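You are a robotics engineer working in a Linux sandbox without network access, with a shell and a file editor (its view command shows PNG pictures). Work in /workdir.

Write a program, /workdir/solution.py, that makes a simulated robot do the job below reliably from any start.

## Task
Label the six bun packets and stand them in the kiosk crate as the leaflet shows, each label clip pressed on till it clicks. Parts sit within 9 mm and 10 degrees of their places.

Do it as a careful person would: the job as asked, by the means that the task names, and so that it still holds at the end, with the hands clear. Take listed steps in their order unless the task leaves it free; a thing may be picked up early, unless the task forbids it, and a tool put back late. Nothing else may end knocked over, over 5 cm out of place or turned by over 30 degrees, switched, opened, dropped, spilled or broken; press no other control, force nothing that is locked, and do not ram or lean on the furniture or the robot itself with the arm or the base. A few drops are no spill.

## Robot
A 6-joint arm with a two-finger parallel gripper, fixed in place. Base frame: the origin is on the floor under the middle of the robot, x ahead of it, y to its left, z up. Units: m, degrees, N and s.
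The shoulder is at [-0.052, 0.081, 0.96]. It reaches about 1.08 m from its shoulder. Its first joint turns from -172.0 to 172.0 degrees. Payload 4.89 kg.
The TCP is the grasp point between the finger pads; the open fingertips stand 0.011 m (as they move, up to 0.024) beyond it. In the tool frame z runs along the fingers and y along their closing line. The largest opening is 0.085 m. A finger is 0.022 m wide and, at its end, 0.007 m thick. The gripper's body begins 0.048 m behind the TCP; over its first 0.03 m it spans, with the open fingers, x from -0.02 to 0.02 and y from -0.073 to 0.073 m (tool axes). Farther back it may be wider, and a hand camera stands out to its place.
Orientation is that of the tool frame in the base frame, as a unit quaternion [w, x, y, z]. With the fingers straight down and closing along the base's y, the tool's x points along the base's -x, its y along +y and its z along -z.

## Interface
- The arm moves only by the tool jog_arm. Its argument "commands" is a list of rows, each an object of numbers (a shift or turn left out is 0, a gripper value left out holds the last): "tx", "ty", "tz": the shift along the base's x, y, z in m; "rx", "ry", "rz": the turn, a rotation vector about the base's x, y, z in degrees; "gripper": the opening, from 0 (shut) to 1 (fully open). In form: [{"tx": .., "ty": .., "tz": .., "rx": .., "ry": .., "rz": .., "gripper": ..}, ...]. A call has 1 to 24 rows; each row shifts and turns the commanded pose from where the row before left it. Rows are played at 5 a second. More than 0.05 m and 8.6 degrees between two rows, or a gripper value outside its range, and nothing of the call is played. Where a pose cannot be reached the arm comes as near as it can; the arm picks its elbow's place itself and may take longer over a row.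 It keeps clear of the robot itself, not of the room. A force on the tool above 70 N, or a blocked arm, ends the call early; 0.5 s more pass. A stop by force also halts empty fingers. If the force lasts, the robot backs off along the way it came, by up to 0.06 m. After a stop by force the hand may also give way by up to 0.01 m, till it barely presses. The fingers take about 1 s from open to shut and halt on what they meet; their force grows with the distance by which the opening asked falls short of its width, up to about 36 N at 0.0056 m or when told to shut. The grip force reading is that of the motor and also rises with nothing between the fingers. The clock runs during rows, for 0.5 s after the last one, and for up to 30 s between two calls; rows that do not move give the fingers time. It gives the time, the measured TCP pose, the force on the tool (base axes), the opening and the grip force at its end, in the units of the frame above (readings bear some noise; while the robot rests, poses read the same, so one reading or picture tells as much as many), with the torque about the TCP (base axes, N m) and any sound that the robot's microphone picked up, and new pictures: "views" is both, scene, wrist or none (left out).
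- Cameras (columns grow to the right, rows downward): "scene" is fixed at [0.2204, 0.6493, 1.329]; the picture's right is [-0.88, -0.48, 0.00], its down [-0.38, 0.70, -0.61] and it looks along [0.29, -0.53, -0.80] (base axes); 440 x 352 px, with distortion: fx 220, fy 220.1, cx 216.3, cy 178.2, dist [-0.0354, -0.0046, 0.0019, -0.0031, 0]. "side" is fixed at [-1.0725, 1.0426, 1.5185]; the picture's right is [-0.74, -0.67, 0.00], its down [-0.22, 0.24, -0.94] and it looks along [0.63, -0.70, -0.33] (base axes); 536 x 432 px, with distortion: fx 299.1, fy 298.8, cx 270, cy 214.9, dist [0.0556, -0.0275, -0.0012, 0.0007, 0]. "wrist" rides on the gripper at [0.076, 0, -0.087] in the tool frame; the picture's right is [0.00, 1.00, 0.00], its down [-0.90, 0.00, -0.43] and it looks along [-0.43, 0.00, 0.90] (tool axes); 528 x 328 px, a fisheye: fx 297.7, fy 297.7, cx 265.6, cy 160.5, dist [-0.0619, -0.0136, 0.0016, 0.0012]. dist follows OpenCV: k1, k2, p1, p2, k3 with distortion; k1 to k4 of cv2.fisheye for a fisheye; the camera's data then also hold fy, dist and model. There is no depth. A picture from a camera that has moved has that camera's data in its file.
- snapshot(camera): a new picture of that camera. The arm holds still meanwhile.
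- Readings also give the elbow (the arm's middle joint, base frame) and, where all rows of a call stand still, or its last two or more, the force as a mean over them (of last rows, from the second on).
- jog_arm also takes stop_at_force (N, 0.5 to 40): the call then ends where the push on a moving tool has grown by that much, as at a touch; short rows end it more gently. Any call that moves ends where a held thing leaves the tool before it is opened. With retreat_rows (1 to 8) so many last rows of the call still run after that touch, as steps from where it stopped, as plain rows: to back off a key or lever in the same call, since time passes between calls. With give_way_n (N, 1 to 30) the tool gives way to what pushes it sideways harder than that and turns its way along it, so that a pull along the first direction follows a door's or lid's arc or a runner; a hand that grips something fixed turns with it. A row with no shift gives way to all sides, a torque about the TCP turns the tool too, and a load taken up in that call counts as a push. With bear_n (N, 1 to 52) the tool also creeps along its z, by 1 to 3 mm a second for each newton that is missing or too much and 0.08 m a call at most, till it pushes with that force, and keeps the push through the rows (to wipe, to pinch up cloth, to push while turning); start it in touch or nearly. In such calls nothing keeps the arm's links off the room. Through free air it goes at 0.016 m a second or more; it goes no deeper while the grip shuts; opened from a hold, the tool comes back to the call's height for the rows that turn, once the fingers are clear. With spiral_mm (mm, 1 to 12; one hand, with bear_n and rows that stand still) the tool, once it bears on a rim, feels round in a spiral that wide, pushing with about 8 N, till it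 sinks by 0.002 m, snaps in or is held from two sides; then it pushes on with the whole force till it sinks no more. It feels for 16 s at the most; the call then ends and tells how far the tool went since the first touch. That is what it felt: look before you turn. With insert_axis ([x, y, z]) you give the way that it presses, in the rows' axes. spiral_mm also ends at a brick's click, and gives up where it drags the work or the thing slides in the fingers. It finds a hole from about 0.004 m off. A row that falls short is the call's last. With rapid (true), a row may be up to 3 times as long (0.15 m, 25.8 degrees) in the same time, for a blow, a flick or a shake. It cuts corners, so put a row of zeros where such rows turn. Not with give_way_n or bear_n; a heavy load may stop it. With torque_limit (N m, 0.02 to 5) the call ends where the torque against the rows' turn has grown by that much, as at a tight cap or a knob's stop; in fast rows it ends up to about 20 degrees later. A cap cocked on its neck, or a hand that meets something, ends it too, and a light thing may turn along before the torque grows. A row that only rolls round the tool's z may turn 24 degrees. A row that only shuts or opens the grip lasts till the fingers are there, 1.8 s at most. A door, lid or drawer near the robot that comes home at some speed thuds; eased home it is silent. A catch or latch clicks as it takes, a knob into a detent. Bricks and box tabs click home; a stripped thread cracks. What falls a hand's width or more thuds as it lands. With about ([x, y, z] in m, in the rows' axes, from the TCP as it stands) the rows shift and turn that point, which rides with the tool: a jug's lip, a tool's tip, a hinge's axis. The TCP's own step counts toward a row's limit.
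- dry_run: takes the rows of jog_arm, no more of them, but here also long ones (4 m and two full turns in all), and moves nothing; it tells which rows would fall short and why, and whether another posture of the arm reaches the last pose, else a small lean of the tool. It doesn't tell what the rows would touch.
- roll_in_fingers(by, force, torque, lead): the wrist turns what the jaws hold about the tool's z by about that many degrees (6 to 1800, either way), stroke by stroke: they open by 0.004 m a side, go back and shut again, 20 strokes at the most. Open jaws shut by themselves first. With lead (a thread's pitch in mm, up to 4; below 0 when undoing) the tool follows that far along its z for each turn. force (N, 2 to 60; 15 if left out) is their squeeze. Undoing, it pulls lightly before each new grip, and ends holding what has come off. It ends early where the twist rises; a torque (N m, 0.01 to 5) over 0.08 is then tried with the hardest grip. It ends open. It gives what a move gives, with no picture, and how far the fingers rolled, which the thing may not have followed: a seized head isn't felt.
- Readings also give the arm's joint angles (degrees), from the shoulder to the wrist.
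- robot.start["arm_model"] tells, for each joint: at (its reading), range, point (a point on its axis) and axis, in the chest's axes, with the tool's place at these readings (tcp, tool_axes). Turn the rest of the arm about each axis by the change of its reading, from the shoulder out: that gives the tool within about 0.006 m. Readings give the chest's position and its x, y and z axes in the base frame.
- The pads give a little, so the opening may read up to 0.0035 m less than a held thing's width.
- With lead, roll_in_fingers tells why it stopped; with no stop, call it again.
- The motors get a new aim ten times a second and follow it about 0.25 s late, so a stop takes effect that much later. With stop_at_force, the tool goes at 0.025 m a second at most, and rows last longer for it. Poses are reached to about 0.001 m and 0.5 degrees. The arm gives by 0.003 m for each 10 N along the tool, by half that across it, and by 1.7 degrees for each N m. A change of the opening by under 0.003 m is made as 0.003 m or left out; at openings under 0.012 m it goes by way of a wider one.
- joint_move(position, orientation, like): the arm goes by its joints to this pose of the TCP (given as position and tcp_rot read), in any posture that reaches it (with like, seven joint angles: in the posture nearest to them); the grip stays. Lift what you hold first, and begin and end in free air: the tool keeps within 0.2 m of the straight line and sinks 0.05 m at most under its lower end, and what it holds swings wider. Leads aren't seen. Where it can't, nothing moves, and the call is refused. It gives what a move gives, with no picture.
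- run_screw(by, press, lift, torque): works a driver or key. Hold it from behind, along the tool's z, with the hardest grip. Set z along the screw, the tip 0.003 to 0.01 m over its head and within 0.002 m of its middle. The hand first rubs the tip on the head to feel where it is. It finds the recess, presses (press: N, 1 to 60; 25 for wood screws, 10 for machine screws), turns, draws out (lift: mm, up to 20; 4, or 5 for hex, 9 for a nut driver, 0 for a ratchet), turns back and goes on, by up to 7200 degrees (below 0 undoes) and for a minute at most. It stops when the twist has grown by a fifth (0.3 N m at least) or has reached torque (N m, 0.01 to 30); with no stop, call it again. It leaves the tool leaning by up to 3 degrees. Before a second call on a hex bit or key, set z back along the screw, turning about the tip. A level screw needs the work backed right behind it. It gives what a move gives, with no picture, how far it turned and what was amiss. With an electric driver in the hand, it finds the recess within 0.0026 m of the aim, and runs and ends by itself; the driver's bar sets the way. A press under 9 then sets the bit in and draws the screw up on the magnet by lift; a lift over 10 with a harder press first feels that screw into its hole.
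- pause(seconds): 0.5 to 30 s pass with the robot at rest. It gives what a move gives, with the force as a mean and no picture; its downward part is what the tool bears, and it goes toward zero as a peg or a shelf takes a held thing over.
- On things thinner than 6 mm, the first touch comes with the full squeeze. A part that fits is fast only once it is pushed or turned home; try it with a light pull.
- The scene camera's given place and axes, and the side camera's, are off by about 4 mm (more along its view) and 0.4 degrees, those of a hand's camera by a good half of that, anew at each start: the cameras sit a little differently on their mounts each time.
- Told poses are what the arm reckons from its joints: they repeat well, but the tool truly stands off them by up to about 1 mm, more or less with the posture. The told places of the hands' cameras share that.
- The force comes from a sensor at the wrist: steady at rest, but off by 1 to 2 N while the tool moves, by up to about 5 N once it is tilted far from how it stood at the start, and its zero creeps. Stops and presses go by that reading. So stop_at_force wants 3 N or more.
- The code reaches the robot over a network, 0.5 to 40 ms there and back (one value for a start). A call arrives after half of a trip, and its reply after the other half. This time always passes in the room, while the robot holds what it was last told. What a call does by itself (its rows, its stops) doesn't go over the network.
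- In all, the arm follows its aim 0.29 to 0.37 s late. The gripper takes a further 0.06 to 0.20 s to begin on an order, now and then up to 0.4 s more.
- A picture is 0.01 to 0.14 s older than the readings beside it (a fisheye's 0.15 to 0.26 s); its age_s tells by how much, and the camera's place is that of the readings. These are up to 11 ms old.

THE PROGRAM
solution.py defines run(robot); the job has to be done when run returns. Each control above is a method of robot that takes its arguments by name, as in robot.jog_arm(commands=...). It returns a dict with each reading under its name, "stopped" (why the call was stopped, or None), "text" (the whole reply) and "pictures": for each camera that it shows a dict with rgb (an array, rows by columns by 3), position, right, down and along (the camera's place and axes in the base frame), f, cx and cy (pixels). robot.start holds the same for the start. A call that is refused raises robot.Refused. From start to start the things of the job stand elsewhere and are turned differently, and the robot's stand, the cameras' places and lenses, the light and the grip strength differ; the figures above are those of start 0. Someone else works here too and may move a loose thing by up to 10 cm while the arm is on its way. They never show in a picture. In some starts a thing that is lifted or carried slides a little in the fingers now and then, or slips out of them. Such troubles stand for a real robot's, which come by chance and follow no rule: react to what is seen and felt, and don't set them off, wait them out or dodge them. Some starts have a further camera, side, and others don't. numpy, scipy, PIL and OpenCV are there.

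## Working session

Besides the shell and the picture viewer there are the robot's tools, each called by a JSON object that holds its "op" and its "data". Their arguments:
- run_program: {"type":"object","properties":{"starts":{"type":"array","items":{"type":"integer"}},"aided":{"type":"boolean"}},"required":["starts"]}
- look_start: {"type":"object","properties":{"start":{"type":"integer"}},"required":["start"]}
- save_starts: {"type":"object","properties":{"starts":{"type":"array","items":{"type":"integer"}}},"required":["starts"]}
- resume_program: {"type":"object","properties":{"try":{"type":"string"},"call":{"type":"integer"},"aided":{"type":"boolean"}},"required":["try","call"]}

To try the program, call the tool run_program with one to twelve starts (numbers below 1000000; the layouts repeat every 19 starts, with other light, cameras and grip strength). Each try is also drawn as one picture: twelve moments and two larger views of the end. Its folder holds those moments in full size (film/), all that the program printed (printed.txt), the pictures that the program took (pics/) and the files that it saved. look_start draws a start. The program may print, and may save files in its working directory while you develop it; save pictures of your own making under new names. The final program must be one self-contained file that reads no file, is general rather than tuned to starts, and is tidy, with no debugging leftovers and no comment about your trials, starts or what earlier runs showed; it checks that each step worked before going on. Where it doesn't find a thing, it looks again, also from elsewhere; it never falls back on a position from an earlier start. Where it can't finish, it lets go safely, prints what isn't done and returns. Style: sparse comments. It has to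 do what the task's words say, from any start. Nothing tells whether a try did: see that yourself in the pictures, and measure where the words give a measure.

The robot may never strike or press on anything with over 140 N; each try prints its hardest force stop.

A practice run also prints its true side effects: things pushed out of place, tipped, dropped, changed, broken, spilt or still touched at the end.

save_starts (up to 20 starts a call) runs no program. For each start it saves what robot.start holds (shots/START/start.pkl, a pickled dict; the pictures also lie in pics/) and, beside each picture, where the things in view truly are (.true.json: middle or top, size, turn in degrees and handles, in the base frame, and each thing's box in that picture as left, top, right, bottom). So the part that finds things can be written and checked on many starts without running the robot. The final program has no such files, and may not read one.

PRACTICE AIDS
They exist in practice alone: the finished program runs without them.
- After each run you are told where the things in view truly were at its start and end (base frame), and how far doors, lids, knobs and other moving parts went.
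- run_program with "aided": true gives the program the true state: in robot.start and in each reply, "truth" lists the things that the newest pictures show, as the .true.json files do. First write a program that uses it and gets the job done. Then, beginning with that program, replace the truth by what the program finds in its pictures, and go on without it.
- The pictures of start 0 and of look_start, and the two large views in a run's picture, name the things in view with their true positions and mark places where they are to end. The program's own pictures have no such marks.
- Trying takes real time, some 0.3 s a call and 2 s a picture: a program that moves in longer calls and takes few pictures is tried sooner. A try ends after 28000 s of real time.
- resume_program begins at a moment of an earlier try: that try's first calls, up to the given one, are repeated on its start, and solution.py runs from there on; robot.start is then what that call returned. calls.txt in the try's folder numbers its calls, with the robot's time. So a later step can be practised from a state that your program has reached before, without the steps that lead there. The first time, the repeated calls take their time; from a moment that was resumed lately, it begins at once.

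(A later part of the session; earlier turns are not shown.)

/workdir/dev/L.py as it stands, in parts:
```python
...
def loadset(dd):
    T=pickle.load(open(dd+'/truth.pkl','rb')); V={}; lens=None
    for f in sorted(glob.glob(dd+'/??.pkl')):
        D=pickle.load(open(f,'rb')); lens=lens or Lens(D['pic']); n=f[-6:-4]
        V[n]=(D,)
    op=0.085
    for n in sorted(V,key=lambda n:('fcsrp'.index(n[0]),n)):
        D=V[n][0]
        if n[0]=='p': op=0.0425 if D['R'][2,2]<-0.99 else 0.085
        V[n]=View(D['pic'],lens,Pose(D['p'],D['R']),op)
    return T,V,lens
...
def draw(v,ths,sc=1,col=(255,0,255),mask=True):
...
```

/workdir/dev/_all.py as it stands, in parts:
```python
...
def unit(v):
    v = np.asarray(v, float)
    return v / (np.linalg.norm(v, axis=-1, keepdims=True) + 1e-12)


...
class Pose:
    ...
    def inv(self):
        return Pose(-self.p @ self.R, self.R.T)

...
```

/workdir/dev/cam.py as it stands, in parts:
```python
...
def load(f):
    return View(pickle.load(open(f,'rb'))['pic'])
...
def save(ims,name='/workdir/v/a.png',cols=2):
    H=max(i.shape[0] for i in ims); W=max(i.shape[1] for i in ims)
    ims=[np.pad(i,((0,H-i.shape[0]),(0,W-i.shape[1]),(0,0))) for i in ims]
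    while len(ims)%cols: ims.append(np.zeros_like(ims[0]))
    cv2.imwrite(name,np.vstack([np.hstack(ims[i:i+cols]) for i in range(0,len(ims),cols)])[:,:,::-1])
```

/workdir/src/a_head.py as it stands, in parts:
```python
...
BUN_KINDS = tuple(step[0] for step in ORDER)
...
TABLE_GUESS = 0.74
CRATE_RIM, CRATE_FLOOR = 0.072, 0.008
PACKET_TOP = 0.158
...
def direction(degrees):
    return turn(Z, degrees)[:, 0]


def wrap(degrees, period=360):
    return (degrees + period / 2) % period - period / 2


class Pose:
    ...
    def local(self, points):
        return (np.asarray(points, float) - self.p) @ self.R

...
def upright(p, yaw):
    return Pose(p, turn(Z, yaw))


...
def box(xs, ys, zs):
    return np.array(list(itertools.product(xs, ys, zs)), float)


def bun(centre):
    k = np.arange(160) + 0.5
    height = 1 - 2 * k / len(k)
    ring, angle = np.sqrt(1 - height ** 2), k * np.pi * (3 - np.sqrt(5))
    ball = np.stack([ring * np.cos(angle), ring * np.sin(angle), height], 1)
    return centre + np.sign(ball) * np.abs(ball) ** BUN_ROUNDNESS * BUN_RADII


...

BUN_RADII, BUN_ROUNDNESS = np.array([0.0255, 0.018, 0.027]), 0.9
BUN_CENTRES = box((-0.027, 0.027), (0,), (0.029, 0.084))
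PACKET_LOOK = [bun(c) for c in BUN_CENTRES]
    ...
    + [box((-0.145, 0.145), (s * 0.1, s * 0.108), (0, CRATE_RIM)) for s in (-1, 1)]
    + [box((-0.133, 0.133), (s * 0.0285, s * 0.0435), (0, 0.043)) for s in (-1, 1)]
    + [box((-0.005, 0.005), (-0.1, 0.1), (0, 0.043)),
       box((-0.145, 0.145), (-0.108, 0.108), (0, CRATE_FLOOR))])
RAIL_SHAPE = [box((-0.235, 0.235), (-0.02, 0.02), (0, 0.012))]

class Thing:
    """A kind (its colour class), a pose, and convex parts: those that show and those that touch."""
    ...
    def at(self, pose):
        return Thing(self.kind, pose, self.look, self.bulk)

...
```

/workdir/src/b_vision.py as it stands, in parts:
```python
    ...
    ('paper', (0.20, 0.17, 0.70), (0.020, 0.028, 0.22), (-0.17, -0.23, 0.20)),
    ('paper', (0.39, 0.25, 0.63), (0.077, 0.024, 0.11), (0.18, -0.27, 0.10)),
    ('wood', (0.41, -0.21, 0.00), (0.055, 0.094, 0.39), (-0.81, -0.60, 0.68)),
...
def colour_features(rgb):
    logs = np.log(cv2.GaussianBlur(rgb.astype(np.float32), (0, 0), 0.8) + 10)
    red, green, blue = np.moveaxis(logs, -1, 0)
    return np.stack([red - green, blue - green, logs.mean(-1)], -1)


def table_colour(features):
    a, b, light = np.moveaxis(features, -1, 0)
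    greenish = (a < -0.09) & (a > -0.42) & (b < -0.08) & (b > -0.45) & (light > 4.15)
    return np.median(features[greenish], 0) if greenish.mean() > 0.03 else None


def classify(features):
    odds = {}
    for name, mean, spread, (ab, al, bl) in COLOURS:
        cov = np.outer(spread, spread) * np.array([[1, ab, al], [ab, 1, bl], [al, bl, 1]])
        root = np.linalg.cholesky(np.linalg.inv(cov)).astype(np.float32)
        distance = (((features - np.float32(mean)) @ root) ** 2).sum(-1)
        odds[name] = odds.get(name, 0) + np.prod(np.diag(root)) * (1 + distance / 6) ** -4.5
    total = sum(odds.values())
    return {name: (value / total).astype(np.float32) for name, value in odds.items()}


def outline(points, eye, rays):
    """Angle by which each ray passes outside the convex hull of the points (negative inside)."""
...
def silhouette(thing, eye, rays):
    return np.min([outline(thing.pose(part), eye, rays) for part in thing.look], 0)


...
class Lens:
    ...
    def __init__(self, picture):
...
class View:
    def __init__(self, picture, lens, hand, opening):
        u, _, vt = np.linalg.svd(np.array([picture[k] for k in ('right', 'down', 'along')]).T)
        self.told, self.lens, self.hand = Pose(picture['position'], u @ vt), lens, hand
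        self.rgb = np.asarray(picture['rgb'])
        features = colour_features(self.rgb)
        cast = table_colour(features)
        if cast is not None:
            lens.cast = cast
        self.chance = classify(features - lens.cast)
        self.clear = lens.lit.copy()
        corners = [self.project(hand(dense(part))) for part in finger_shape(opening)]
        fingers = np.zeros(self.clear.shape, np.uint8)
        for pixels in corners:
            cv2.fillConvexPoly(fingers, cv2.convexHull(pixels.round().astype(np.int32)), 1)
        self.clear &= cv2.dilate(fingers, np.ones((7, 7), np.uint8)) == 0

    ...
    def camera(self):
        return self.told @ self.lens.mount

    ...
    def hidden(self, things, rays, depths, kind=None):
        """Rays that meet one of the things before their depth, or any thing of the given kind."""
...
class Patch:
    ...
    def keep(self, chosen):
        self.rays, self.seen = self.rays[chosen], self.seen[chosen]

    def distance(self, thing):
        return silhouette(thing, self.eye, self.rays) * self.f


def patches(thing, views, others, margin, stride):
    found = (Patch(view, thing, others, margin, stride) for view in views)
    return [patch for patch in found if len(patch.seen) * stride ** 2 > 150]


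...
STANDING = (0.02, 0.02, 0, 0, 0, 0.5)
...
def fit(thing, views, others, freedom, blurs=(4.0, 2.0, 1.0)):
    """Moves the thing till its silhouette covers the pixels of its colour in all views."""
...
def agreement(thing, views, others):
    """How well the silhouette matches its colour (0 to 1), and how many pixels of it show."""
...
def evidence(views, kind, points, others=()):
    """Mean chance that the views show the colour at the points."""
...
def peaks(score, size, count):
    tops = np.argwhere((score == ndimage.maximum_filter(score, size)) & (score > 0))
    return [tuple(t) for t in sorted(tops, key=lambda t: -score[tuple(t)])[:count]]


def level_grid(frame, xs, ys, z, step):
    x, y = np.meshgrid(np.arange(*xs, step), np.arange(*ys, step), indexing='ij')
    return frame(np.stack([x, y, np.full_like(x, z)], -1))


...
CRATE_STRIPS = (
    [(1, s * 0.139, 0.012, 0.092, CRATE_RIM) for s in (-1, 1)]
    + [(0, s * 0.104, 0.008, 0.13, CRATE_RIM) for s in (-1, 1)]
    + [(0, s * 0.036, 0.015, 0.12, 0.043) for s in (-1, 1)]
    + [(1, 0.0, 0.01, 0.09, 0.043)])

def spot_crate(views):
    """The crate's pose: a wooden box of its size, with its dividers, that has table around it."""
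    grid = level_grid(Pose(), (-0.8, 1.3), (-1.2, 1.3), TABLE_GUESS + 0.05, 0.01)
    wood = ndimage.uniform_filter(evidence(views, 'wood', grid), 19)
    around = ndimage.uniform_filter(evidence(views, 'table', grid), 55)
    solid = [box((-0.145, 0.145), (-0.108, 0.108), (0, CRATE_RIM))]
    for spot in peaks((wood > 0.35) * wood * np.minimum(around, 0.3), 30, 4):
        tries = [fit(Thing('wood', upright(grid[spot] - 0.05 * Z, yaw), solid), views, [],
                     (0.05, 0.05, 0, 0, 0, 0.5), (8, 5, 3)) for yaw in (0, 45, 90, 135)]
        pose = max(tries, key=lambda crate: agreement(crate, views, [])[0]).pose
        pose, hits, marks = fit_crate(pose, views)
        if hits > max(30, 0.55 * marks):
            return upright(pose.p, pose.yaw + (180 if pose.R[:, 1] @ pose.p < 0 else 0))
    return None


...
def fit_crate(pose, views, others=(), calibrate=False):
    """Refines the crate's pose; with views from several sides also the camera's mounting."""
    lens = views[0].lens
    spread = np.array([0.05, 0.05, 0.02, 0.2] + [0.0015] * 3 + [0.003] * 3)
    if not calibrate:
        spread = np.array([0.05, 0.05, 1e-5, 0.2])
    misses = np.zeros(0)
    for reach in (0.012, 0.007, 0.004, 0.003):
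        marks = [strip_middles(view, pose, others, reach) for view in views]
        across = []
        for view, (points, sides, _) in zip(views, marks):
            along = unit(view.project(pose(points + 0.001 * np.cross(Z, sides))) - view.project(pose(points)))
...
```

```bash
cd /workdir && python3 - <<'EOF'
s=open('src/b_vision.py').read()
s=s.replace("spread = np.array([0.05, 0.05, 0.02, 0.2] + [0.0015] * 3 + [0.003] * 3)","spread = np.array([0.05, 0.05, 0.0002, 0.2, 0.002, 0.002, 0.004] + [0.004] * 3)")
s=s.replace("(1, s * 0.139, 0.012, 0.092, CRATE_RIM)","(1, s * 0.1391, 0.012, 0.092, CRATE_RIM)").replace("(0, s * 0.104, 0.008, 0.13, CRATE_RIM)","(0, s * 0.1042, 0.008, 0.13, CRATE_RIM)")
s=s.replace("0.12, 0.043)","0.12, DIVIDERS)").replace("0.09, 0.043)","0.09, DIVIDERS)")
open('src/b_vision.py','w').write(s)
s=open('src/a_head.py').read()
s=s.replace("CRATE_RIM, CRATE_FLOOR = 0.072, 0.008","CRATE_RIM, DIVIDERS, CRATE_FLOOR = 0.0695, 0.0423, 0.008").replace("(0, 0.043)","(0, DIVIDERS)")
open('src/a_head.py','w').write(s)
EOF
cat > src/bb_find.py <<'EOF'
# ---------------------------------------------------------------- finding packets and clips

def apart(a, b):
    return np.linalg.norm(a.middle - b.middle)


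def guesses(kind, views, others, frame, xs, ys, heights, reach, step):
    """Upright poses at which the views show the colour at the given heights and out to both ends."""
    layers = [evidence(views, kind, level_grid(frame, xs, ys, z, step), others) for z in heights]
    column = np.prod(layers, 0) ** (1 / len(layers))
    yaws = np.arange(0, 180, 10)
    scores = []
    for yaw in yaws:
        ends = [ndimage.shift(column, s * reach / step * direction(yaw)[:2], order=1) for s in (-1, 1)]
        scores.append(np.sqrt(ends[0] * ends[1]) * (0.7 + 0.3 * column))
    score, best = np.max(scores, 0), np.argmax(scores, 0)
    grid = level_grid(frame, xs, ys, 0, step)
    return [upright(grid[spot], frame.yaw + yaws[best[spot]])
            for spot in peaks(score * (score > 0.3), int(0.04 / step) | 1, 5)]


def settle(things, views, fixed, freedom):
    """Fits each thing in turn, the others hiding parts of it."""
    things = list(things)
    for i, thing in enumerate(things):
        things[i] = fit(thing, views, fixed + things[:i] + things[i + 1:], freedom)
    return things


def find_packets(views, frame, wanted, known):
    """Standing packets around the frame, beside the known things; wanted tells how many of each kind."""
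    found = []
    for _ in range(3):
        rated = []
        for kind in set(wanted):
            if wanted.count(kind) > sum(packet.kind == kind for packet in found):
                others = known + found
                for pose in guesses(kind, views, others, frame, (-0.62, 0.45), (-0.33, 0.26), (0.035, 0.085), 0.029, 0.006):
                    packet = fit(Thing(kind, pose), views, others, STANDING, (5.0, 2.5))
                    match, pixels = agreement(packet, views, others)
                    if match > 0.5 and pixels > 500:
                        rated.append((match, packet))
        for _, packet in sorted(rated, key=lambda pair: -pair[0]):
            room = wanted.count(packet.kind) - sum(other.kind == packet.kind for other in found)
            if room and all(apart(packet, other) > 0.042 for other in known + found):
                found.append(packet)
        found = settle(found, views, known, STANDING)
        found = [p for p in found if agreement(p, views, known + [q for q in found if q is not p])[0] > 0.62]
        if len(found) == len(wanted):
            break
    return found
EOF
cat > dev/t11.py <<'EOF'
from L import *
import sys
for i in range(10):
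    T,V,lens=loadset(f'/workdir/runs/009_start{i}'); th=things(T); cr=[t for t in th if t.kind=='wood'][0]
    vs=[V[n] for n in ('c0','c1','c2','s0','s1','r0')]
    pose,_,_=fit_crate(cr.pose,vs,calibrate=True)
    t0=time.time()
    known=[cr.at(pose)]
    found=find_packets(vs,pose,list(BUN_KINDS)*2,known)
    print(i,len(found),round(time.time()-t0,1),np.round(cr.pose.local(pose.p)*1000,1),np.round(lens.mount.p*1000,1))
    for f in found:
        t=min([t for t in th if t.kind==f.kind],key=lambda t:apart(t,f))
        a=agreement(f,vs,known+[g for g in found if g is not f])
        print('   ',f.kind[:3],np.round(t.pose.local(f.pose.p)*1000,1)[:2],round(wrap(f.pose.yaw-t.pose.yaw,180),1),round(a[0],2),a[1],np.round(pose.local(f.pose.p)[:2],2))
EOF
cd dev && python3 t11.py
```

```text
0 6 5.1 [2.2 1.  0.2] [-0.4 -1.2  1.3]
    sug [-0.4  2.2] 1.3 0.92 8437 [0.22 0.12]
    gol [ 1.3 -0.7] -1.4 0.87 7714 [-0.01  0.17]
    sug [1.  3.8] -0.4 0.87 5278 [-0.34  0.  ]
    gol [-2.2  0.7] -0.9 0.82 10423 [-0.16  0.14]
    coc [-1.8 -1.8] -1.1 0.8 9794 [-0.23 -0.09]
    coc [1.3 3.1] -1.0 0.8 7175 [ 0.23 -0.09]
1 4 12.3 [ 0.7 -1.5 -0. ] [-0.7  0.9 -0.9]
    sug [ 0.7 -2. ] -1.4 0.88 5928 [0.23 0.17]
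    gol [-0.6  0.3] 0.0 0.81 7131 [ 0.3  -0.04]
    gol [-1.3  1.9] -2.4 0.7 8535 [-0.33 -0.09]
    coc [-0.1  0.6] -3.2 0.63 5191 [-0.32  0.1 ]
2 6 4.6 [ 0.2 -0.1  0.3] [ 0.2 -0.3  0.6]
    gol [0.3 0.5] 0.9 0.9 8498 [ 0.3  -0.14]
    coc [-0.5  2.1] -0.8 0.8 7931 [-0.24 -0.09]
    coc [0.1 1.9] -1.0 0.8 10817 [ 0.23 -0.01]
    sug [-0.6  0.2] -2.8 0.81 8306 [0.24 0.07]
    sug [ 0.  -1.4] -1.5 0.77 7591 [-0.22  0.04]
    gol [-0.9  0.8] 1.7 0.64 6184 [-0.28  0.13]
3 6 4.7 [ 0.8 -0.6 -0. ] [2.5 0.9 0.9]
    gol [-0.9 -0.6] -1.5 0.85 8864 [ 0.25 -0.06]
    coc [2.5 0.7] -0.6 0.82 6366 [-0.32 -0.11]
    sug [-1.5 -0.4] -0.2 0.86 5508 [0.22 0.14]
    coc [0.4 0. ] -1.7 0.81 10332 [0.23 0.04]
    sug [0.7 2. ] -1.5 0.74 6299 [-0.22 -0.01]
    gol [-0.1  0.9] 1.1 0.68 4106 [-0.34  0.08]
4 6 4.2 [-0.1  0.   0.1] [-0.7  2.5 -1.7]
    sug [-1.  -0.8] 1.7 0.9 7790 [0.22 0.14]
    coc [1.  2.5] -2.9 0.88 7248 [0.26 0.04]
    gol [-0.8 -1. ] -3.3 0.85 8115 [ 0.22 -0.09]
    gol [0.8 1.2] -0.9 0.79 8638 [-0.29  0.12]
    sug [0.  0.9] 0.4 0.69 6886 [-0.25 -0.06]
    coc [-0.1 -2.5] -4.0 0.68 8762 [-0.05  0.16]
5 6 3.8 [ 0.1 -1.3 -0.1] [ 0.9  0.5 -2.7]
    gol [-0.1  1. ] 0.0 0.89 7844 [ 0.3  -0.12]
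    coc [0.4 0.6] -3.1 0.85 6407 [-0.26 -0.03]
    coc [0.5 0.6] -3.5 0.83 10378 [0.26 0.02]
    gol [1.6 2.2] -2.5 0.8 8077 [0.02 0.16]
    sug [ 1.4 -2.5] 0.8 0.78 6400 [0.26 0.12]
    sug [ 1.  -2.5] -0.6 0.77 8458 [-0.25  0.11]
6 6 4.6 [ 0.7  0.1 -0.1] [-0.1 -1.1 -0.1]
    sug [-0.1  0. ] -0.9 0.91 10032 [0.24 0.08]
    coc [0.4 0.8] -2.0 0.88 10946 [ 0.25 -0.01]
    gol [-0.4  2.8] -2.0 0.84 8033 [-0.02  0.14]
    coc [-0.2 -1.9] -0.8 0.83 6496 [-0.31 -0.11]
    sug [0.3 2.2] -0.1 0.82 4016 [-0.25  0.  ]
    gol [-2.4 -0.5] -2.2 0.77 6555 [-0.25  0.11]
7 5 7.7 [0.8 0.6 0.1] [0.3 3.  4. ]
    gol [1.  0.8] 1.1 0.83 7367 [ 0.27 -0.11]
    coc [ 0.1 -1.4] -1.4 0.8 7501 [0.23 0.17]
    gol [-2.6 -0.2] 0.2 0.76 5317 [-0.26  0.12]
    coc [-0.2 -1.7] -1.7 0.7 6897 [-0.33 -0.02]
    sug [-0.8 -0.6] 3.8 0.69 11432 [0.22 0.04]
8 6 3.8 [ 0.6 -1.2 -0.3] [-0.6 -0.2  5.4]
    sug [ 0.7 -1.2] -2.4 0.85 9694 [0.24 0.07]
    coc [2.1 0. ] -1.3 0.82 8267 [ 0.26 -0.03]
    gol [ 0.  -0.6] -1.1 0.8 7357 [ 0.24 -0.12]
    sug [0.6 1.9] -1.2 0.77 5682 [-0.3  -0.01]
    gol [-0.6 -1.2] -1.0 0.76 7216 [-0.28  0.14]
    coc [-0.9  1.3] 0.2 0.76 8042 [-0.3  -0.12]
9 6 4.5 [ 0.5 -1.8 -0.1] [ 0.9 -0.2  0.6]
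    sug [ 3.4 -1.3] 1.8 0.9 3008 [-0.31  0.17]
    gol [ 0.9 -1.1] -0.2 0.86 8261 [ 0.32 -0.1 ]
    coc [-0.7 -0.1] -0.9 0.82 11230 [0.24 0.  ]
    gol [1.  0.9] -0.1 0.81 5306 [-0.23  0.04]
    coc [-0.   2.5] -0.0 0.79 6676 [-0.35 -0.08]
    sug [ 1.5 -0.5] -2.5 0.8 11166 [0.24 0.07]
```

```bash
cd /workdir/dev && cat >> L.py <<'EOF'
PAL=dict(table=(40,90,40),grey=(70,70,70),paper=(200,200,255),wood=(200,170,60),cocoa=(150,60,20),sugared=(255,255,255),golden=(255,130,0),red=(255,0,0),green=(0,255,0),blue=(0,0,255))
def classmap(v,sc=1):
    im=sum(v.chance[k][...,None]*np.float32(c) for k,c in PAL.items()).astype(np.uint8)
    im[~v.clear]//=3
    return cv2.resize(im,None,fx=sc,fy=sc)[::-1,::-1].copy()
EOF
cat > t12.py <<'EOF'
from L import *
ims=[]
for i,ns in ((1,('c1','s0')),(7,('c1','s0'))):
    T,V,lens=loadset(f'/workdir/runs/009_start{i}'); th=things(T)
    for n in ns: ims+=[draw(V[n],[],1.2,mask=False),classmap(V[n],1.2)]
save(ims)
EOF
python3 t12.py
```

```text
(no output)
```

View /workdir/v/a.png

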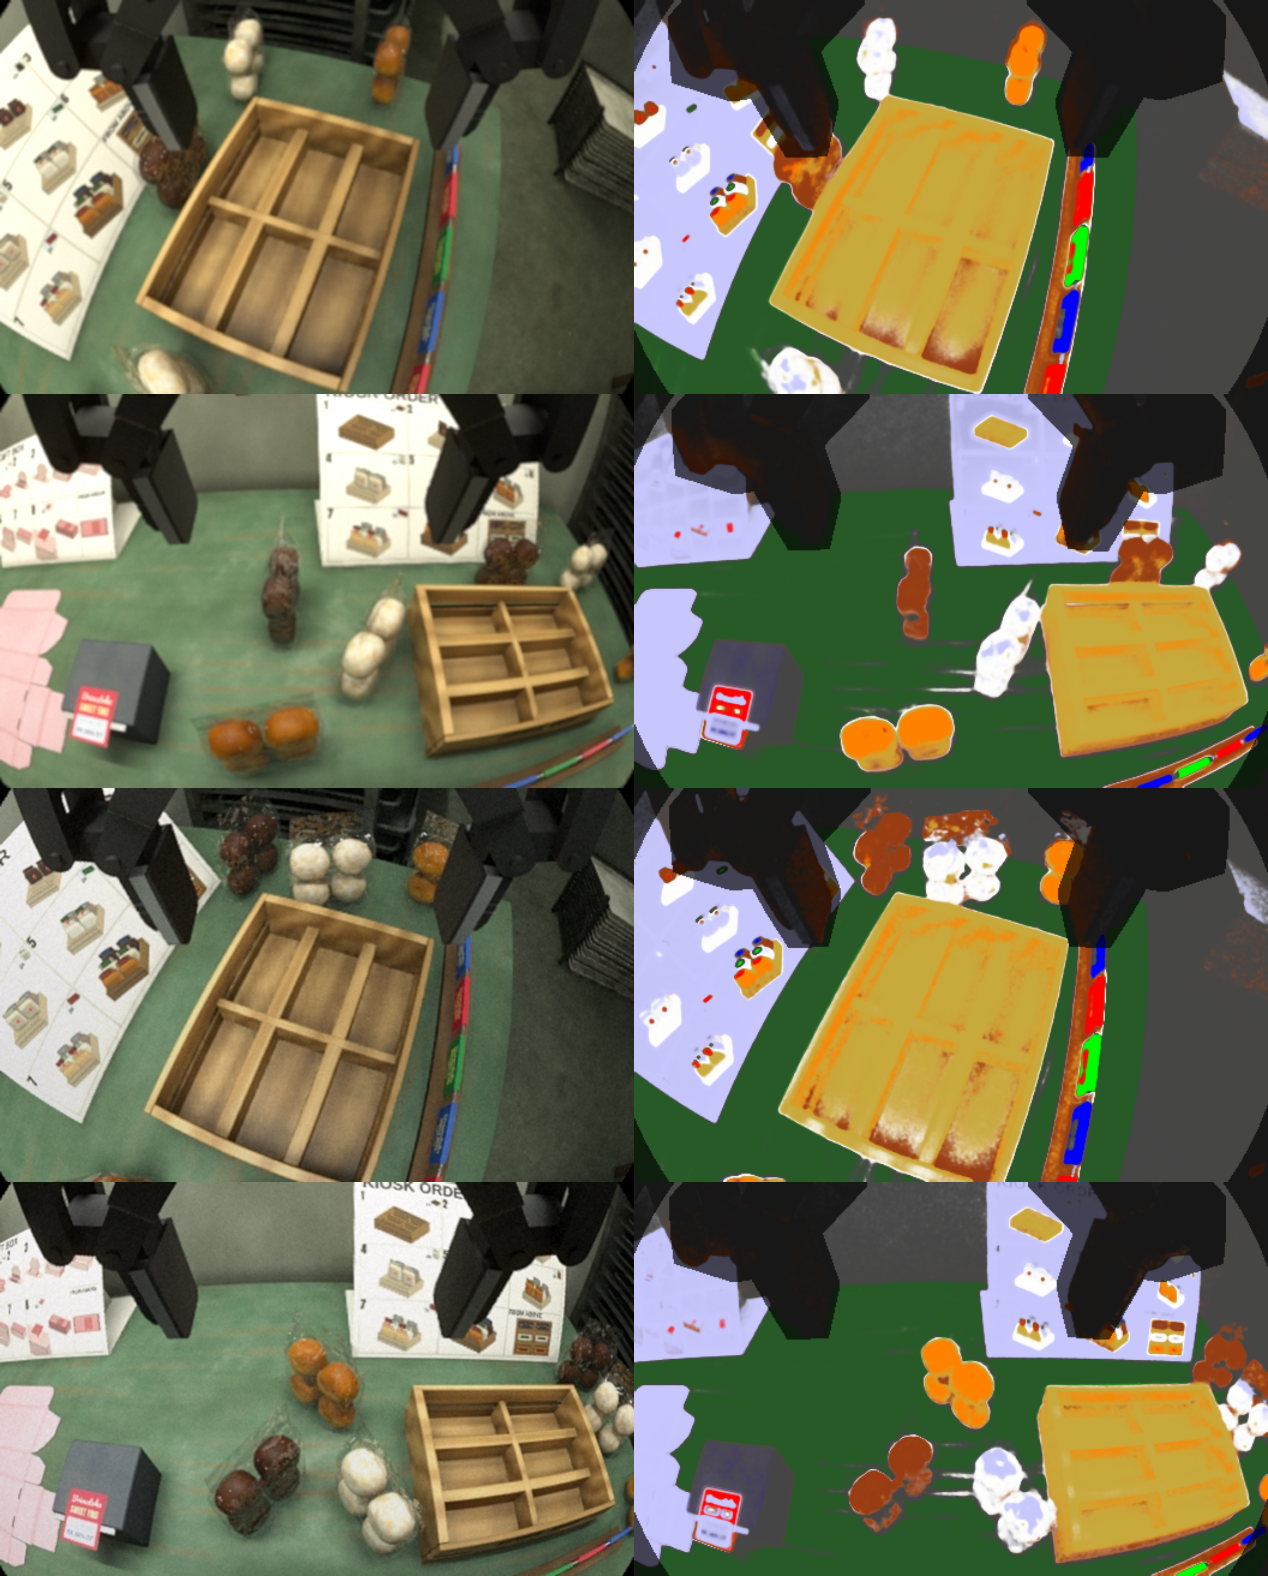

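```bash
cd /workdir && python3 - <<'EOF'
s=open('src/b_vision.py').read()
s=s.replace("('paper', (0.39, 0.25, 0.63)","('pink', (0.39, 0.25, 0.63)")
s=s.replace('''def classify(features):
    odds = {}''','''def classify(features, expected):
    odds = {}''')
s=s.replace('''    total = sum(odds.values())
''','''    for name, where in expected.items():
        odds[name] = odds[name] * np.where(where, 1, 0.01)
    total = sum(odds.values())
''')
s=s.replace("def __init__(self, picture, lens, hand, opening):","def __init__(self, picture, lens, hand, opening, zones):")
s=s.replace("        self.chance = classify(features - lens.cast)\n","""        rays = lens.rays @ self.camera.R.T
        expected = {name: outline(corners, self.camera.p, rays) < 0.015 for name, corners in zones.items()}
        self.chance = classify(features - lens.cast, expected)
""")
open('src/b_vision.py','w').write(s)
s=open('src/a_head.py').read()
s=s.replace("RAIL_SHAPE =","""CRATE_SOLID = box((-0.145, 0.145), (-0.108, 0.108), (0, CRATE_RIM))
LEAFLET_ZONE = np.vstack([box((-0.29, 0.29), (0.18, 0.45), (0,)), box((-0.29, 0.29), (0.36, 0.45), (0.28,))])
RAIL_SHAPE =""")
open('src/a_head.py','w').write(s)
s=open('src/b_vision.py').read()
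s=s.replace("    solid = [box((-0.145, 0.145), (-0.108, 0.108), (0, CRATE_RIM))]\n","").replace("yaw), solid)","yaw), [CRATE_SOLID])")
open('src/b_vision.py','w').write(s)
s=open('dev/L.py').read()
s=s.replace("V[n]=View(D['pic'],lens,Pose(D['p'],D['R']),op)","cr=[t for t in things(T) if t.kind=='wood'][0].pose; V[n]=View(D['pic'],lens,Pose(D['p'],D['R']),op,{} if n[0]=='f' else dict(wood=cr(CRATE_SOLID),paper=cr(LEAFLET_ZONE)))")
s=s.replace("PAL=dict(","PAL=dict(pink=(255,150,200),")
open('dev/L.py','w').write(s)
EOF
cd dev && cat > t13.py <<'EOF'
from L import *
data=[]
for i in range(10):
    T,V,lens=loadset(f'/workdir/runs/009_start{i}'); th=things(T); cr=[t for t in th if t.kind=='wood'][0]
    vs=[V[n] for n in ('c0','c1','c2','s0','s1','r0')]
    fit_crate(cr.pose,vs,calibrate=True)
    vs+=[V[n] for n in V if n[0]=='p']
    for t in th:
        if t.kind in BUN_KINDS:
            ps=patches(t,vs,[o for o in th if o is not t],7,3)
            for p in ps: p.keep(p.distance(t)>-7)
            data.append((t,[p for p in ps if len(p.seen)]))
def look(x):
    S.BUN_RADII=x[:3]*1e-3; S.BUN_ROUNDNESS=x[3]/20
    C=box((-x[4]*1e-3,x[4]*1e-3),(0,),(x[5]*1e-3,x[6]*1e-3))
    return [bun(c) for c in C]
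for kind in BUN_KINDS:
    def res(x):
        lk=look(x); out=[]
        for t,ps in data:
            if t.kind!=kind: continue
            tt=Thing(t.kind,t.pose,lk)
            for p in ps: out.append(p.seen-1/(1+np.exp(np.clip(1.2*p.distance(tt),-30,30))))
        return np.concatenate(out)
    x0=np.array([25.5,18,27,18,27,29,84.])
    r=least_squares(res,x0,diff_step=1e-2,max_nfev=8)
    print(kind,r.x.round(1),np.sqrt((res(x0)**2).mean()),np.sqrt((r.fun**2).mean()))
EOF
time python3 t13.py
```

```text
cocoa [23.1 17.7 21.9 16.2 28.  31.  86.9] 0.37328196495691285 0.3621312450335814
sugared [25.9 19.8 24.5 16.7 28.  32.3 85.5] 0.2922173201776009 0.2612276081554661
golden [25.9 18.5 25.3 17.6 27.8 29.1 83.1] 0.239299376409816 0.2301105694811714
real	0m45.540s
user	0m47.779s
sys	0m0.482s
```

```bash
cd /workdir && sed -i 's/np.array(\[0.0255, 0.018, 0.027\]), 0.9/np.array([0.0253, 0.0187, 0.0243]), 0.85/; s/box((-0.027, 0.027), (0,), (0.029, 0.084))/box((-0.028, 0.028), (0,), (0.031, 0.085))/' src/a_head.py && cd dev && python3 t11.py | awk '/^[0-9]/{print; next} {printf "%s", $0; if (++n%2==0) print ""}'
```

```text
0 6 5.5 [2.2 1.  0.2] [-0.4 -1.2  1.3]
    sug [-0.2  1.6] -0.1 0.93 8169 [0.22 0.12]    gol [-2.4  1.1] -1.7 0.93 10321 [-0.16  0.14]
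    sug [1.2 3.4] -1.3 0.92 5337 [-0.34  0.  ]    gol [ 1.5 -1.2] -1.6 0.91 7638 [-0.01  0.17]
    coc [1.5 2.8] -0.2 0.81 7256 [ 0.23 -0.09]    coc [-1.7 -1.7] -1.4 0.8 10190 [-0.23 -0.09]
1 6 5.2 [ 0.7 -1.5 -0. ] [-0.7  0.9 -0.9]
    gol [-1.2 -0.9] 0.2 0.93 7237 [ 0.3  -0.04]    sug [ 0.6 -1.6] 0.2 0.9 5859 [0.23 0.17]
    gol [-0.9  0.5] -1.6 0.86 8661 [-0.33 -0.1 ]    sug [-0.2 -0.2] -0.4 0.74 9301 [-0.21  0.02]
    coc [-0.5  0.2] -1.1 0.69 4992 [-0.32  0.1 ]    coc [ 0.9 -0.2] -1.0 0.63 8091 [0.03 0.16]
2 6 5.1 [ 0.2 -0.1  0.3] [ 0.2 -0.3  0.6]
    gol [ 0.9 -0.5] 0.1 0.97 8354 [ 0.3  -0.14]    sug [-0.5  0.1] -1.6 0.86 8332 [0.24 0.07]
    sug [ 0.  -1.7] -2.8 0.83 7583 [-0.22  0.04]    coc [0.  1.5] -0.3 0.81 10886 [ 0.23 -0.01]
    coc [-0.3  1.6] -1.4 0.81 7990 [-0.24 -0.09]    gol [-1.2  2. ] 0.4 0.8 6060 [-0.28  0.13]
3 6 5.1 [ 0.8 -0.6 -0. ] [2.5 0.9 0.9]
    gol [-1.1 -1.3] -1.2 0.96 9146 [ 0.25 -0.06]    sug [-1.7 -0.5] -0.2 0.89 5654 [0.22 0.14]
    gol [-0.8  1.4] -0.4 0.85 4077 [-0.34  0.08]    coc [ 0.4 -0.3] -0.6 0.82 10387 [0.23 0.04]
    sug [0.9 1.4] -2.1 0.82 6354 [-0.22 -0.01]    coc [2.4 0.7] -0.7 0.81 6623 [-0.32 -0.11]
4 6 5.2 [-0.1  0.   0.1] [-0.7  2.5 -1.7]
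    gol [-1.2 -1.8] -0.9 0.95 7993 [ 0.22 -0.09]    gol [1.1 0. ] -0.7 0.94 8674 [-0.29  0.12]
    sug [-0.6 -1.3] 0.1 0.92 7565 [0.22 0.14]    coc [0.9 2.2] -1.7 0.89 7250 [0.26 0.04]
    sug [-0.3  0.8] -0.1 0.84 7110 [-0.25 -0.06]    coc [-0.3 -1.6] -2.0 0.7 8648 [-0.05  0.16]
5 6 4.5 [ 0.1 -1.3 -0.1] [ 0.9  0.5 -2.7]
    gol [-0.6  1.9] -0.6 0.98 7669 [ 0.3  -0.12]    coc [0.5 1. ] -2.0 0.87 6466 [-0.26 -0.03]
    coc [ 0.3 -0. ] -2.6 0.85 10257 [0.26 0.02]    gol [1.2 1.9] -1.2 0.84 8111 [0.02 0.16]
    sug [ 1. -2.] 1.6 0.84 6471 [0.26 0.12]    sug [ 0.7 -2.4] -0.8 0.83 8252 [-0.25  0.11]
6 6 5.9 [ 0.7  0.1 -0.1] [-0.1 -1.1 -0.1]
    sug [-0.  -0.4] 0.4 0.94 9936 [0.24 0.08]    gol [-0.5  2.8] -2.7 0.9 8078 [-0.02  0.14]
    coc [0.3 0.4] -1.1 0.9 11066 [ 0.25 -0.01]    gol [-2.   0.9] -1.7 0.92 6384 [-0.25  0.11]
    sug [0.6 2.1] -0.5 0.88 4131 [-0.25  0.  ]    coc [-0.3 -1.8] -1.4 0.84 6665 [-0.31 -0.11]
7 5 10.7 [0.8 0.6 0.1] [0.3 3.  4. ]
    gol [0.1 1.3] 0.1 0.95 7331 [ 0.27 -0.11]    gol [-2.5 -0.4] -0.4 0.92 5469 [-0.26  0.12]
    coc [ 0.2 -0.5] 0.0 0.83 7339 [0.23 0.17]    sug [-1.2  0.7] 0.6 0.82 11312 [0.22 0.05]
    coc [-0.6 -1.1] -1.6 0.71 6817 [-0.33 -0.02]8 6 4.9 [ 0.6 -1.2 -0.3] [-0.6 -0.2  5.4]
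    gol [-0.6 -1.8] 0.6 0.93 7033 [-0.28  0.14]
    gol [ 0.1 -1.8] -0.4 0.92 7437 [ 0.24 -0.12]    sug [ 0.9 -1.5] -0.8 0.9 9590 [0.24 0.07]
    sug [0.5 1.4] -1.7 0.86 5668 [-0.3  -0.01]    coc [ 2.1 -0.3] -0.3 0.84 8331 [ 0.26 -0.03]
    coc [-0.7  0.9] -0.4 0.76 8265 [-0.3  -0.12]9 6 5.0 [ 0.5 -1.8 -0.1] [ 0.9 -0.2  0.6]
    gol [0.9 2.1] -0.3 0.96 5293 [-0.23  0.04]
    gol [ 1.6 -2.5] -0.8 0.95 8107 [ 0.32 -0.1 ]    sug [ 3.3 -1.3] 1.4 0.95 3062 [-0.31  0.17]
    sug [ 0.9 -0.3] -1.6 0.87 11161 [0.24 0.07]    coc [-0.7 -0.4] -0.3 0.84 11464 [0.24 0.  ]
    coc [-0.3  1.8] 1.0 0.8 6641 [-0.35 -0.08]
```

```bash
cd /workdir/dev && cat > t14.py <<'EOF'
from L import *
for i in (7,1,4):
    T,V,lens=loadset(f'/workdir/runs/009_start{i}'); th=things(T); cr=[t for t in th if t.kind=='wood'][0]
    vs=[V[n] for n in ('c0','c1','c2','s0','s1','r0')]
    pose,_,_=fit_crate(cr.pose,vs,calibrate=True); known=[cr.at(pose)]
    for kind in BUN_KINDS:
        print(i,kind,[(np.round(pose.local(t.pose.p)[:2],3),round(wrap(t.pose.yaw-pose.yaw,180)),np.round(agreement(t,vs,[o for o in th if o is not t]),2)) for t in th if t.kind==kind])
        for g in guesses(kind,vs,known,pose,(-0.62,0.45),(-0.33,0.26),(0.035,0.085),0.029,0.006):
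            f=fit(Thing(kind,g),vs,known,STANDING,(5.0,2.5))
            print('    ',np.round(pose.local(g.p)[:2],3),round(wrap(g.yaw-pose.yaw,180)),'->',np.round(pose.local(f.pose.p)[:2],3),round(wrap(f.pose.yaw-pose.yaw,180)),np.round(agreement(f,vs,known),2))
EOF
python3 t14.py
```

```text
7 cocoa [(array([-0.328, -0.024]), 52, array([   0.72, 6737.  ])), (array([0.229, 0.168]), -10, array([   0.83, 7355.  ])), (array([-0.024, -0.169]), 4, array([    0.58, 18382.  ]))]
     [0.22  0.174] -10 -> [0.229 0.169] -9 [   0.83 7363.  ]
     [-0.332 -0.036] 50 -> [-0.328 -0.023] 50 [   0.71 6801.  ]
     [ 0.058 -0.15 ] 0 -> [ 0.06 -0.15] 0 [    0.09 13192.  ]
     [-0.008 -0.156] 0 -> [-0.002 -0.152] 8 [    0.09 15384.  ]
     [-0.068 -0.156] 0 -> [-0.063 -0.16 ] 5 [    0.1 14815. ]
7 sugared [(array([0.219, 0.044]), -55, array([    0.82, 11358.  ])), (array([-0.208, -0.046]), -63, array([   0.58, 7408.  ]))]
     [0.22 0.03] -50 -> [0.219 0.045] -55 [    0.82 11317.  ]
     [-0.194 -0.054] -70 -> [-0.206 -0.044] -61 [   0.59 7380.  ]
     [0.124 0.246] 0 -> [0.132 0.276] 40 [   0.09 5317.  ]
7 golden [(array([-0.262,  0.121]), -46, array([   0.92, 5410.  ])), (array([ 0.268, -0.112]), 70, array([   0.94, 7291.  ]))]
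     [ 0.268 -0.096] 60 -> [ 0.267 -0.111] 70 [   0.95 7315.  ]
     [-0.254  0.114] -40 -> [-0.26   0.119] -46 [   0.92 5478.  ]
     [ 0.214 -0.162] 20 -> [ 0.26  -0.122] 59 [   0.53 6501.  ]
1 cocoa [(array([-0.321,  0.103]), 87, array([   0.69, 4987.  ])), (array([0.031, 0.165]), 6, array([   0.64, 7959.  ])), (array([-0.016, -0.169]), 4, array([    0.62, 20474.  ]))]
     [0.04  0.168] 0 -> [0.032 0.166] 5 [   0.62 8075.  ]
     [0.064 0.198] -80 -> [0.056 0.196] -81 [   0.43 4437.  ]
     [-0.32  0.09] 90 -> [-0.321  0.102] 87 [   0.68 5028.  ]
     [-0.32   0.114] -80 -> [-0.321  0.102] 87 [   0.68 5027.  ]
     [0.058 0.234] 0 -> [0.036 0.182] 27 [   0.33 6879.  ]
1 sugared [(array([0.232, 0.169]), 15, array([   0.89, 5850.  ])), (array([-0.211,  0.019]), 59, array([   0.74, 9271.  ]))]
     [-0.212  0.006] 60 -> [-0.212  0.019] 59 [   0.74 9258.  ]
     [0.22  0.156] 20 -> [0.231 0.17 ] 15 [   0.9 5853. ]
     [0.07  0.252] 0 -> [0.076 0.284] 36 [   0.18 4690.  ]
1 golden [(array([-0.328, -0.095]), 17, array([   0.86, 8735.  ])), (array([ 0.299, -0.041]), -1, array([   0.93, 7235.  ]))]
     [ 0.286 -0.048] -10 -> [ 0.298 -0.042] -1 [   0.93 7236.  ]
     [-0.32 -0.09] 0 -> [-0.329 -0.095] 15 [   0.86 8651.  ]
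     [-0.35 -0.09] 10 -> [-0.329 -0.095] 15 [   0.86 8646.  ]
4 cocoa [(array([-0.049,  0.155]), 7, array([   0.7, 8515. ])), (array([0.26 , 0.034]), 4, array([   0.88, 7190.  ])), (array([-0.09, -0.18]), 3, array([    0.6, 18156. ]))]
     [0.25  0.036] 0 -> [0.261 0.037] 3 [   0.89 7251.  ]
     [0.274 0.036] 0 -> [0.261 0.037] 3 [   0.89 7250.  ]
     [-0.056  0.156] 0 -> [-0.049  0.157] 4 [   0.7 8708. ]
     [-0.002 -0.162] 0 -> [ 0.011 -0.164] 0 [    0.08 12057.  ]
     [ 0.022 -0.162] 0 -> [ 0.025 -0.168] -5 [    0.1 11146. ]
4 sugared [(array([0.223, 0.137]), -67, array([   0.91, 7577.  ])), (array([-0.254, -0.06 ]), -25, array([   0.83, 7091.  ]))]
     [0.22  0.126] -70 -> [0.222 0.138] -68 [   0.91 7584.  ]
     [-0.242 -0.06 ] -40 -> [-0.254 -0.059] -25 [   0.84 7131.  ]
     [0.094 0.252] 0 -> [0.101 0.286] 41 [   0.12 4633.  ]
4 golden [(array([-0.287,  0.117]), -19, array([   0.94, 8672.  ])), (array([ 0.224, -0.093]), -33, array([   0.95, 7993.  ]))]
     [-0.278  0.108] -10 -> [-0.286  0.117] -20 [   0.94 8665.  ]
     [ 0.208 -0.096] -30 -> [ 0.222 -0.094] -34 [   0.95 7986.  ]
```

```bash
cd /workdir && python3 - <<'EOF'
s=open('src/b_vision.py').read()
s=s.replace("np.where(where, 1, 0.01)","np.where(where, 1, 0.002)")
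open('src/b_vision.py','w').write(s)
s=open('src/a_head.py').read()
s=s.replace("RAIL_SHAPE =","""# Where, about the crate, colours are expected that buns could be mistaken for.
ZONES = {'wood': CRATE_SOLID, 'paper': LEAFLET_ZONE, 'pink': box((-0.95, -0.56), (-0.25, 0.4), (0, 0.02))}
RAIL_SHAPE =""")
open('src/a_head.py','w').write(s)
s=open('dev/L.py').read()
s=s.replace("dict(wood=cr(CRATE_SOLID),paper=cr(LEAFLET_ZONE))","{k:cr(z) for k,z in ZONES.items()}")
open('dev/L.py','w').write(s)
s=open('src/bb_find.py').read()
s=s.replace("> 0.62]","> 0.5]").replace("match > 0.5 and","match > 0.4 and")
open('src/bb_find.py','w').write(s)
EOF
cd dev && cat > t12.py <<'EOF'
from L import *
ims=[]
for i,ns in ((7,('c0','c2','r0')),):
    T,V,lens=loadset(f'/workdir/runs/009_start{i}'); th=things(T)
    for n in ns: ims+=[draw(V[n],[],1.2,mask=False),classmap(V[n],1.2)]
save(ims)
EOF
python3 t12.py; python3 t14.py | grep -A3 '^7 sug'
```

```text
7 sugared [(array([0.219, 0.044]), -55, array([    0.83, 11358.  ])), (array([-0.208, -0.046]), -63, array([   0.62, 7408.  ]))]
     [0.22 0.03] -50 -> [0.219 0.046] -55 [    0.83 11297.  ]
     [-0.2   -0.054] -70 -> [-0.206 -0.044] -62 [   0.64 7409.  ]
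     [-0.206 -0.03 ] -60 -> [-0.206 -0.044] -62 [   0.64 7404.  ]
```

View /workdir/v/a.png

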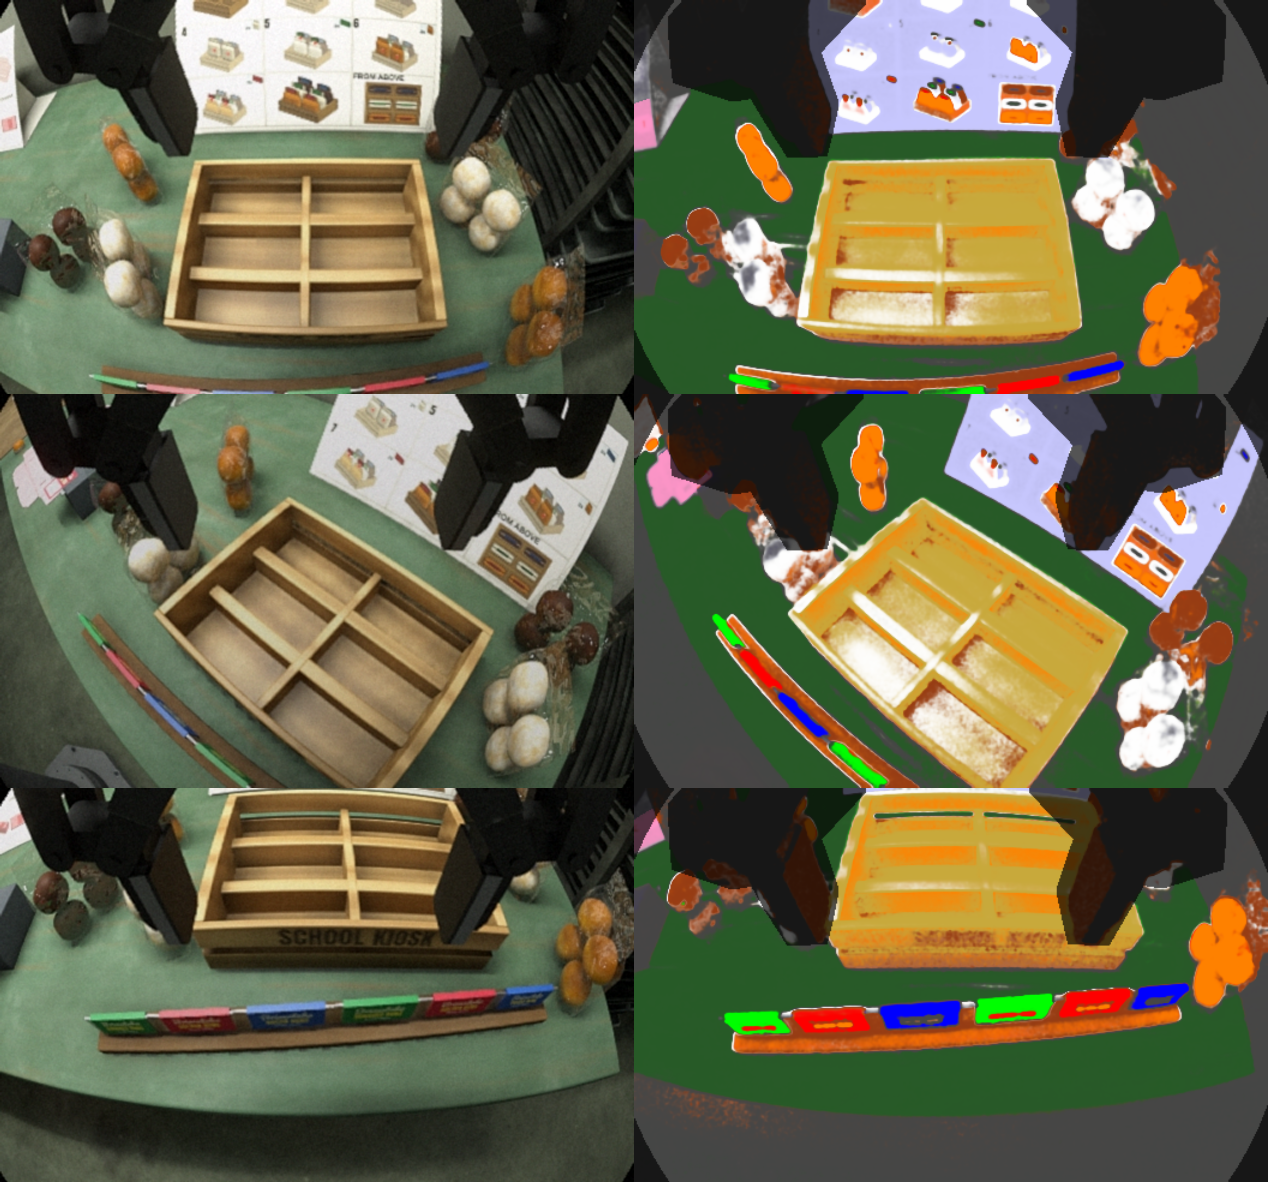

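```bash
cd /workdir/dev && cat > t15.py <<'EOF'
from L import *
rng=np.random.default_rng(0); F={}
for i in range(10):
    T,V,lens=loadset(f'/workdir/runs/009_start{i}'); th=things(T); cr=[t for t in th if t.kind=='wood'][0]
    vs=[V[n] for n in ('c0','c1','c2','s0','s1','r0')]
    fit_crate(cr.pose,vs,calibrate=True)
    th=[Thing('rail',t.pose,t.look) if t.look is RAIL_SHAPE else t for t in th]
    for v in vs+[V[n] for n in V if n[0]=='p']:
        f=colour_features(v.rgb); c=table_colour(f)
        if c is None: continue
        v.chance['rail']=v.chance['wood']
        for t in th:
            v.chance[t.kind]=np.zeros(v.clear.shape,np.float32)
        for t in th:
            rays=(lens.rays@v.camera.R.T)[::3,::3][v.clear[::3,::3]]; ff=(f-c)[::3,::3][v.clear[::3,::3]]
            if v.camera.local(t.middle)[2]<0.02: continue
            near=rays@unit(t.middle-v.camera.p)>(0.9 if t.kind not in('wood','rail') else 0.3); rays,ff=rays[near],ff[near]
            if not len(rays): continue
            ins=silhouette(t,v.camera.p,rays)*298<-2.0; rays,ff=rays[ins],ff[ins]
            if not len(rays): continue
            dep=np.full(len(rays),np.linalg.norm(t.middle-v.camera.p)+(0.2 if t.kind in('wood','rail') else 0))
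            ff=ff[~v.hidden([o for o in th if o is not t and not (t.kind=='rail' and o.kind=='wood') and not (t.kind=='wood' and o.kind=='rail')],rays,dep)]
            F.setdefault(t.kind,[]).append(ff[rng.permutation(len(ff))[:300]])
F={k:np.vstack(v) for k,v in F.items()}; pickle.dump(F,open('F.pkl','wb'))
EOF
python3 t15.py; cat > t16.py <<'EOF'
import pickle,numpy as np
F=pickle.load(open('F.pkl','rb'))
for k,K in (('cocoa',2),('sugared',3),('golden',2),('wood',3),('rail',1)):
    x=F[k].astype(float); o=np.argsort(x[:,2]); r=np.zeros((len(x),K))
    for j,c in enumerate(np.array_split(o,K)): r[c,j]=1
    u=np.ones_like(r)
    for it in range(60):
        P=[];ms=[]
        for j in range(K):
            w=r[:,j]*u[:,j]; m=w@x/w.sum(); C=((x-m).T*w)@(x-m)/r[:,j].sum()+np.diag([.012,.015,.05])**2*0.3
            d=np.einsum('ij,jk,ik->i',x-m,np.linalg.inv(C),x-m); u[:,j]=9/(6+d)
            P.append(r[:,j].mean()*(1+d/6)**-4.5/np.sqrt(np.linalg.det(C))); ms.append((r[:,j].mean(),m,C))
        r=np.array(P).T; r/=r.sum(1,keepdims=True)
    for w,m,C in ms:
        s=np.sqrt(np.diag(C)); c=C/np.outer(s,s)
        print(f"    ('{k}', {w:.2f}, ({m[0]:.2f}, {m[1]:.2f}, {m[2]:.2f}), ({s[0]:.3f}, {s[1]:.3f}, {s[2]:.2f}), ({c[0,1]:.2f}, {c[0,2]:.2f}, {c[1,2]:.2f})),")
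EOF
python3 t16.py
```

```text
    ('cocoa', 0.34, (0.28, -0.01, -0.70), (0.075, 0.040, 0.18), (-0.03, -0.00, 0.35)),
    ('cocoa', 0.66, (0.43, -0.02, -0.52), (0.069, 0.085, 0.23), (-0.54, -0.42, 0.51)),
    ('sugared', 0.16, (0.24, 0.01, -0.04), (0.028, 0.034, 0.21), (-0.23, -0.01, 0.32)),
    ('sugared', 0.30, (0.26, 0.02, 0.25), (0.028, 0.045, 0.22), (-0.69, -0.38, 0.56)),
    ('sugared', 0.54, (0.25, 0.06, 0.62), (0.023, 0.041, 0.17), (-0.74, -0.39, 0.41)),
    ('golden', 0.59, (0.54, -0.49, -0.37), (0.075, 0.205, 0.19), (-0.76, 0.12, -0.21)),
    ('golden', 0.41, (0.61, -0.43, -0.12), (0.045, 0.144, 0.17), (-0.72, -0.48, 0.51)),
    ('wood', 0.16, (0.40, -0.26, -0.36), (0.058, 0.065, 0.29), (-0.78, 0.04, 0.19)),
    ('wood', 0.42, (0.45, -0.25, -0.21), (0.056, 0.107, 0.31), (-0.93, -0.77, 0.72)),
    ('wood', 0.42, (0.38, -0.15, 0.32), (0.027, 0.052, 0.21), (-0.65, -0.57, 0.23)),
    ('rail', 1.00, (0.40, -0.09, -0.34), (0.026, 0.032, 0.18), (-0.22, 0.13, -0.02)),
```

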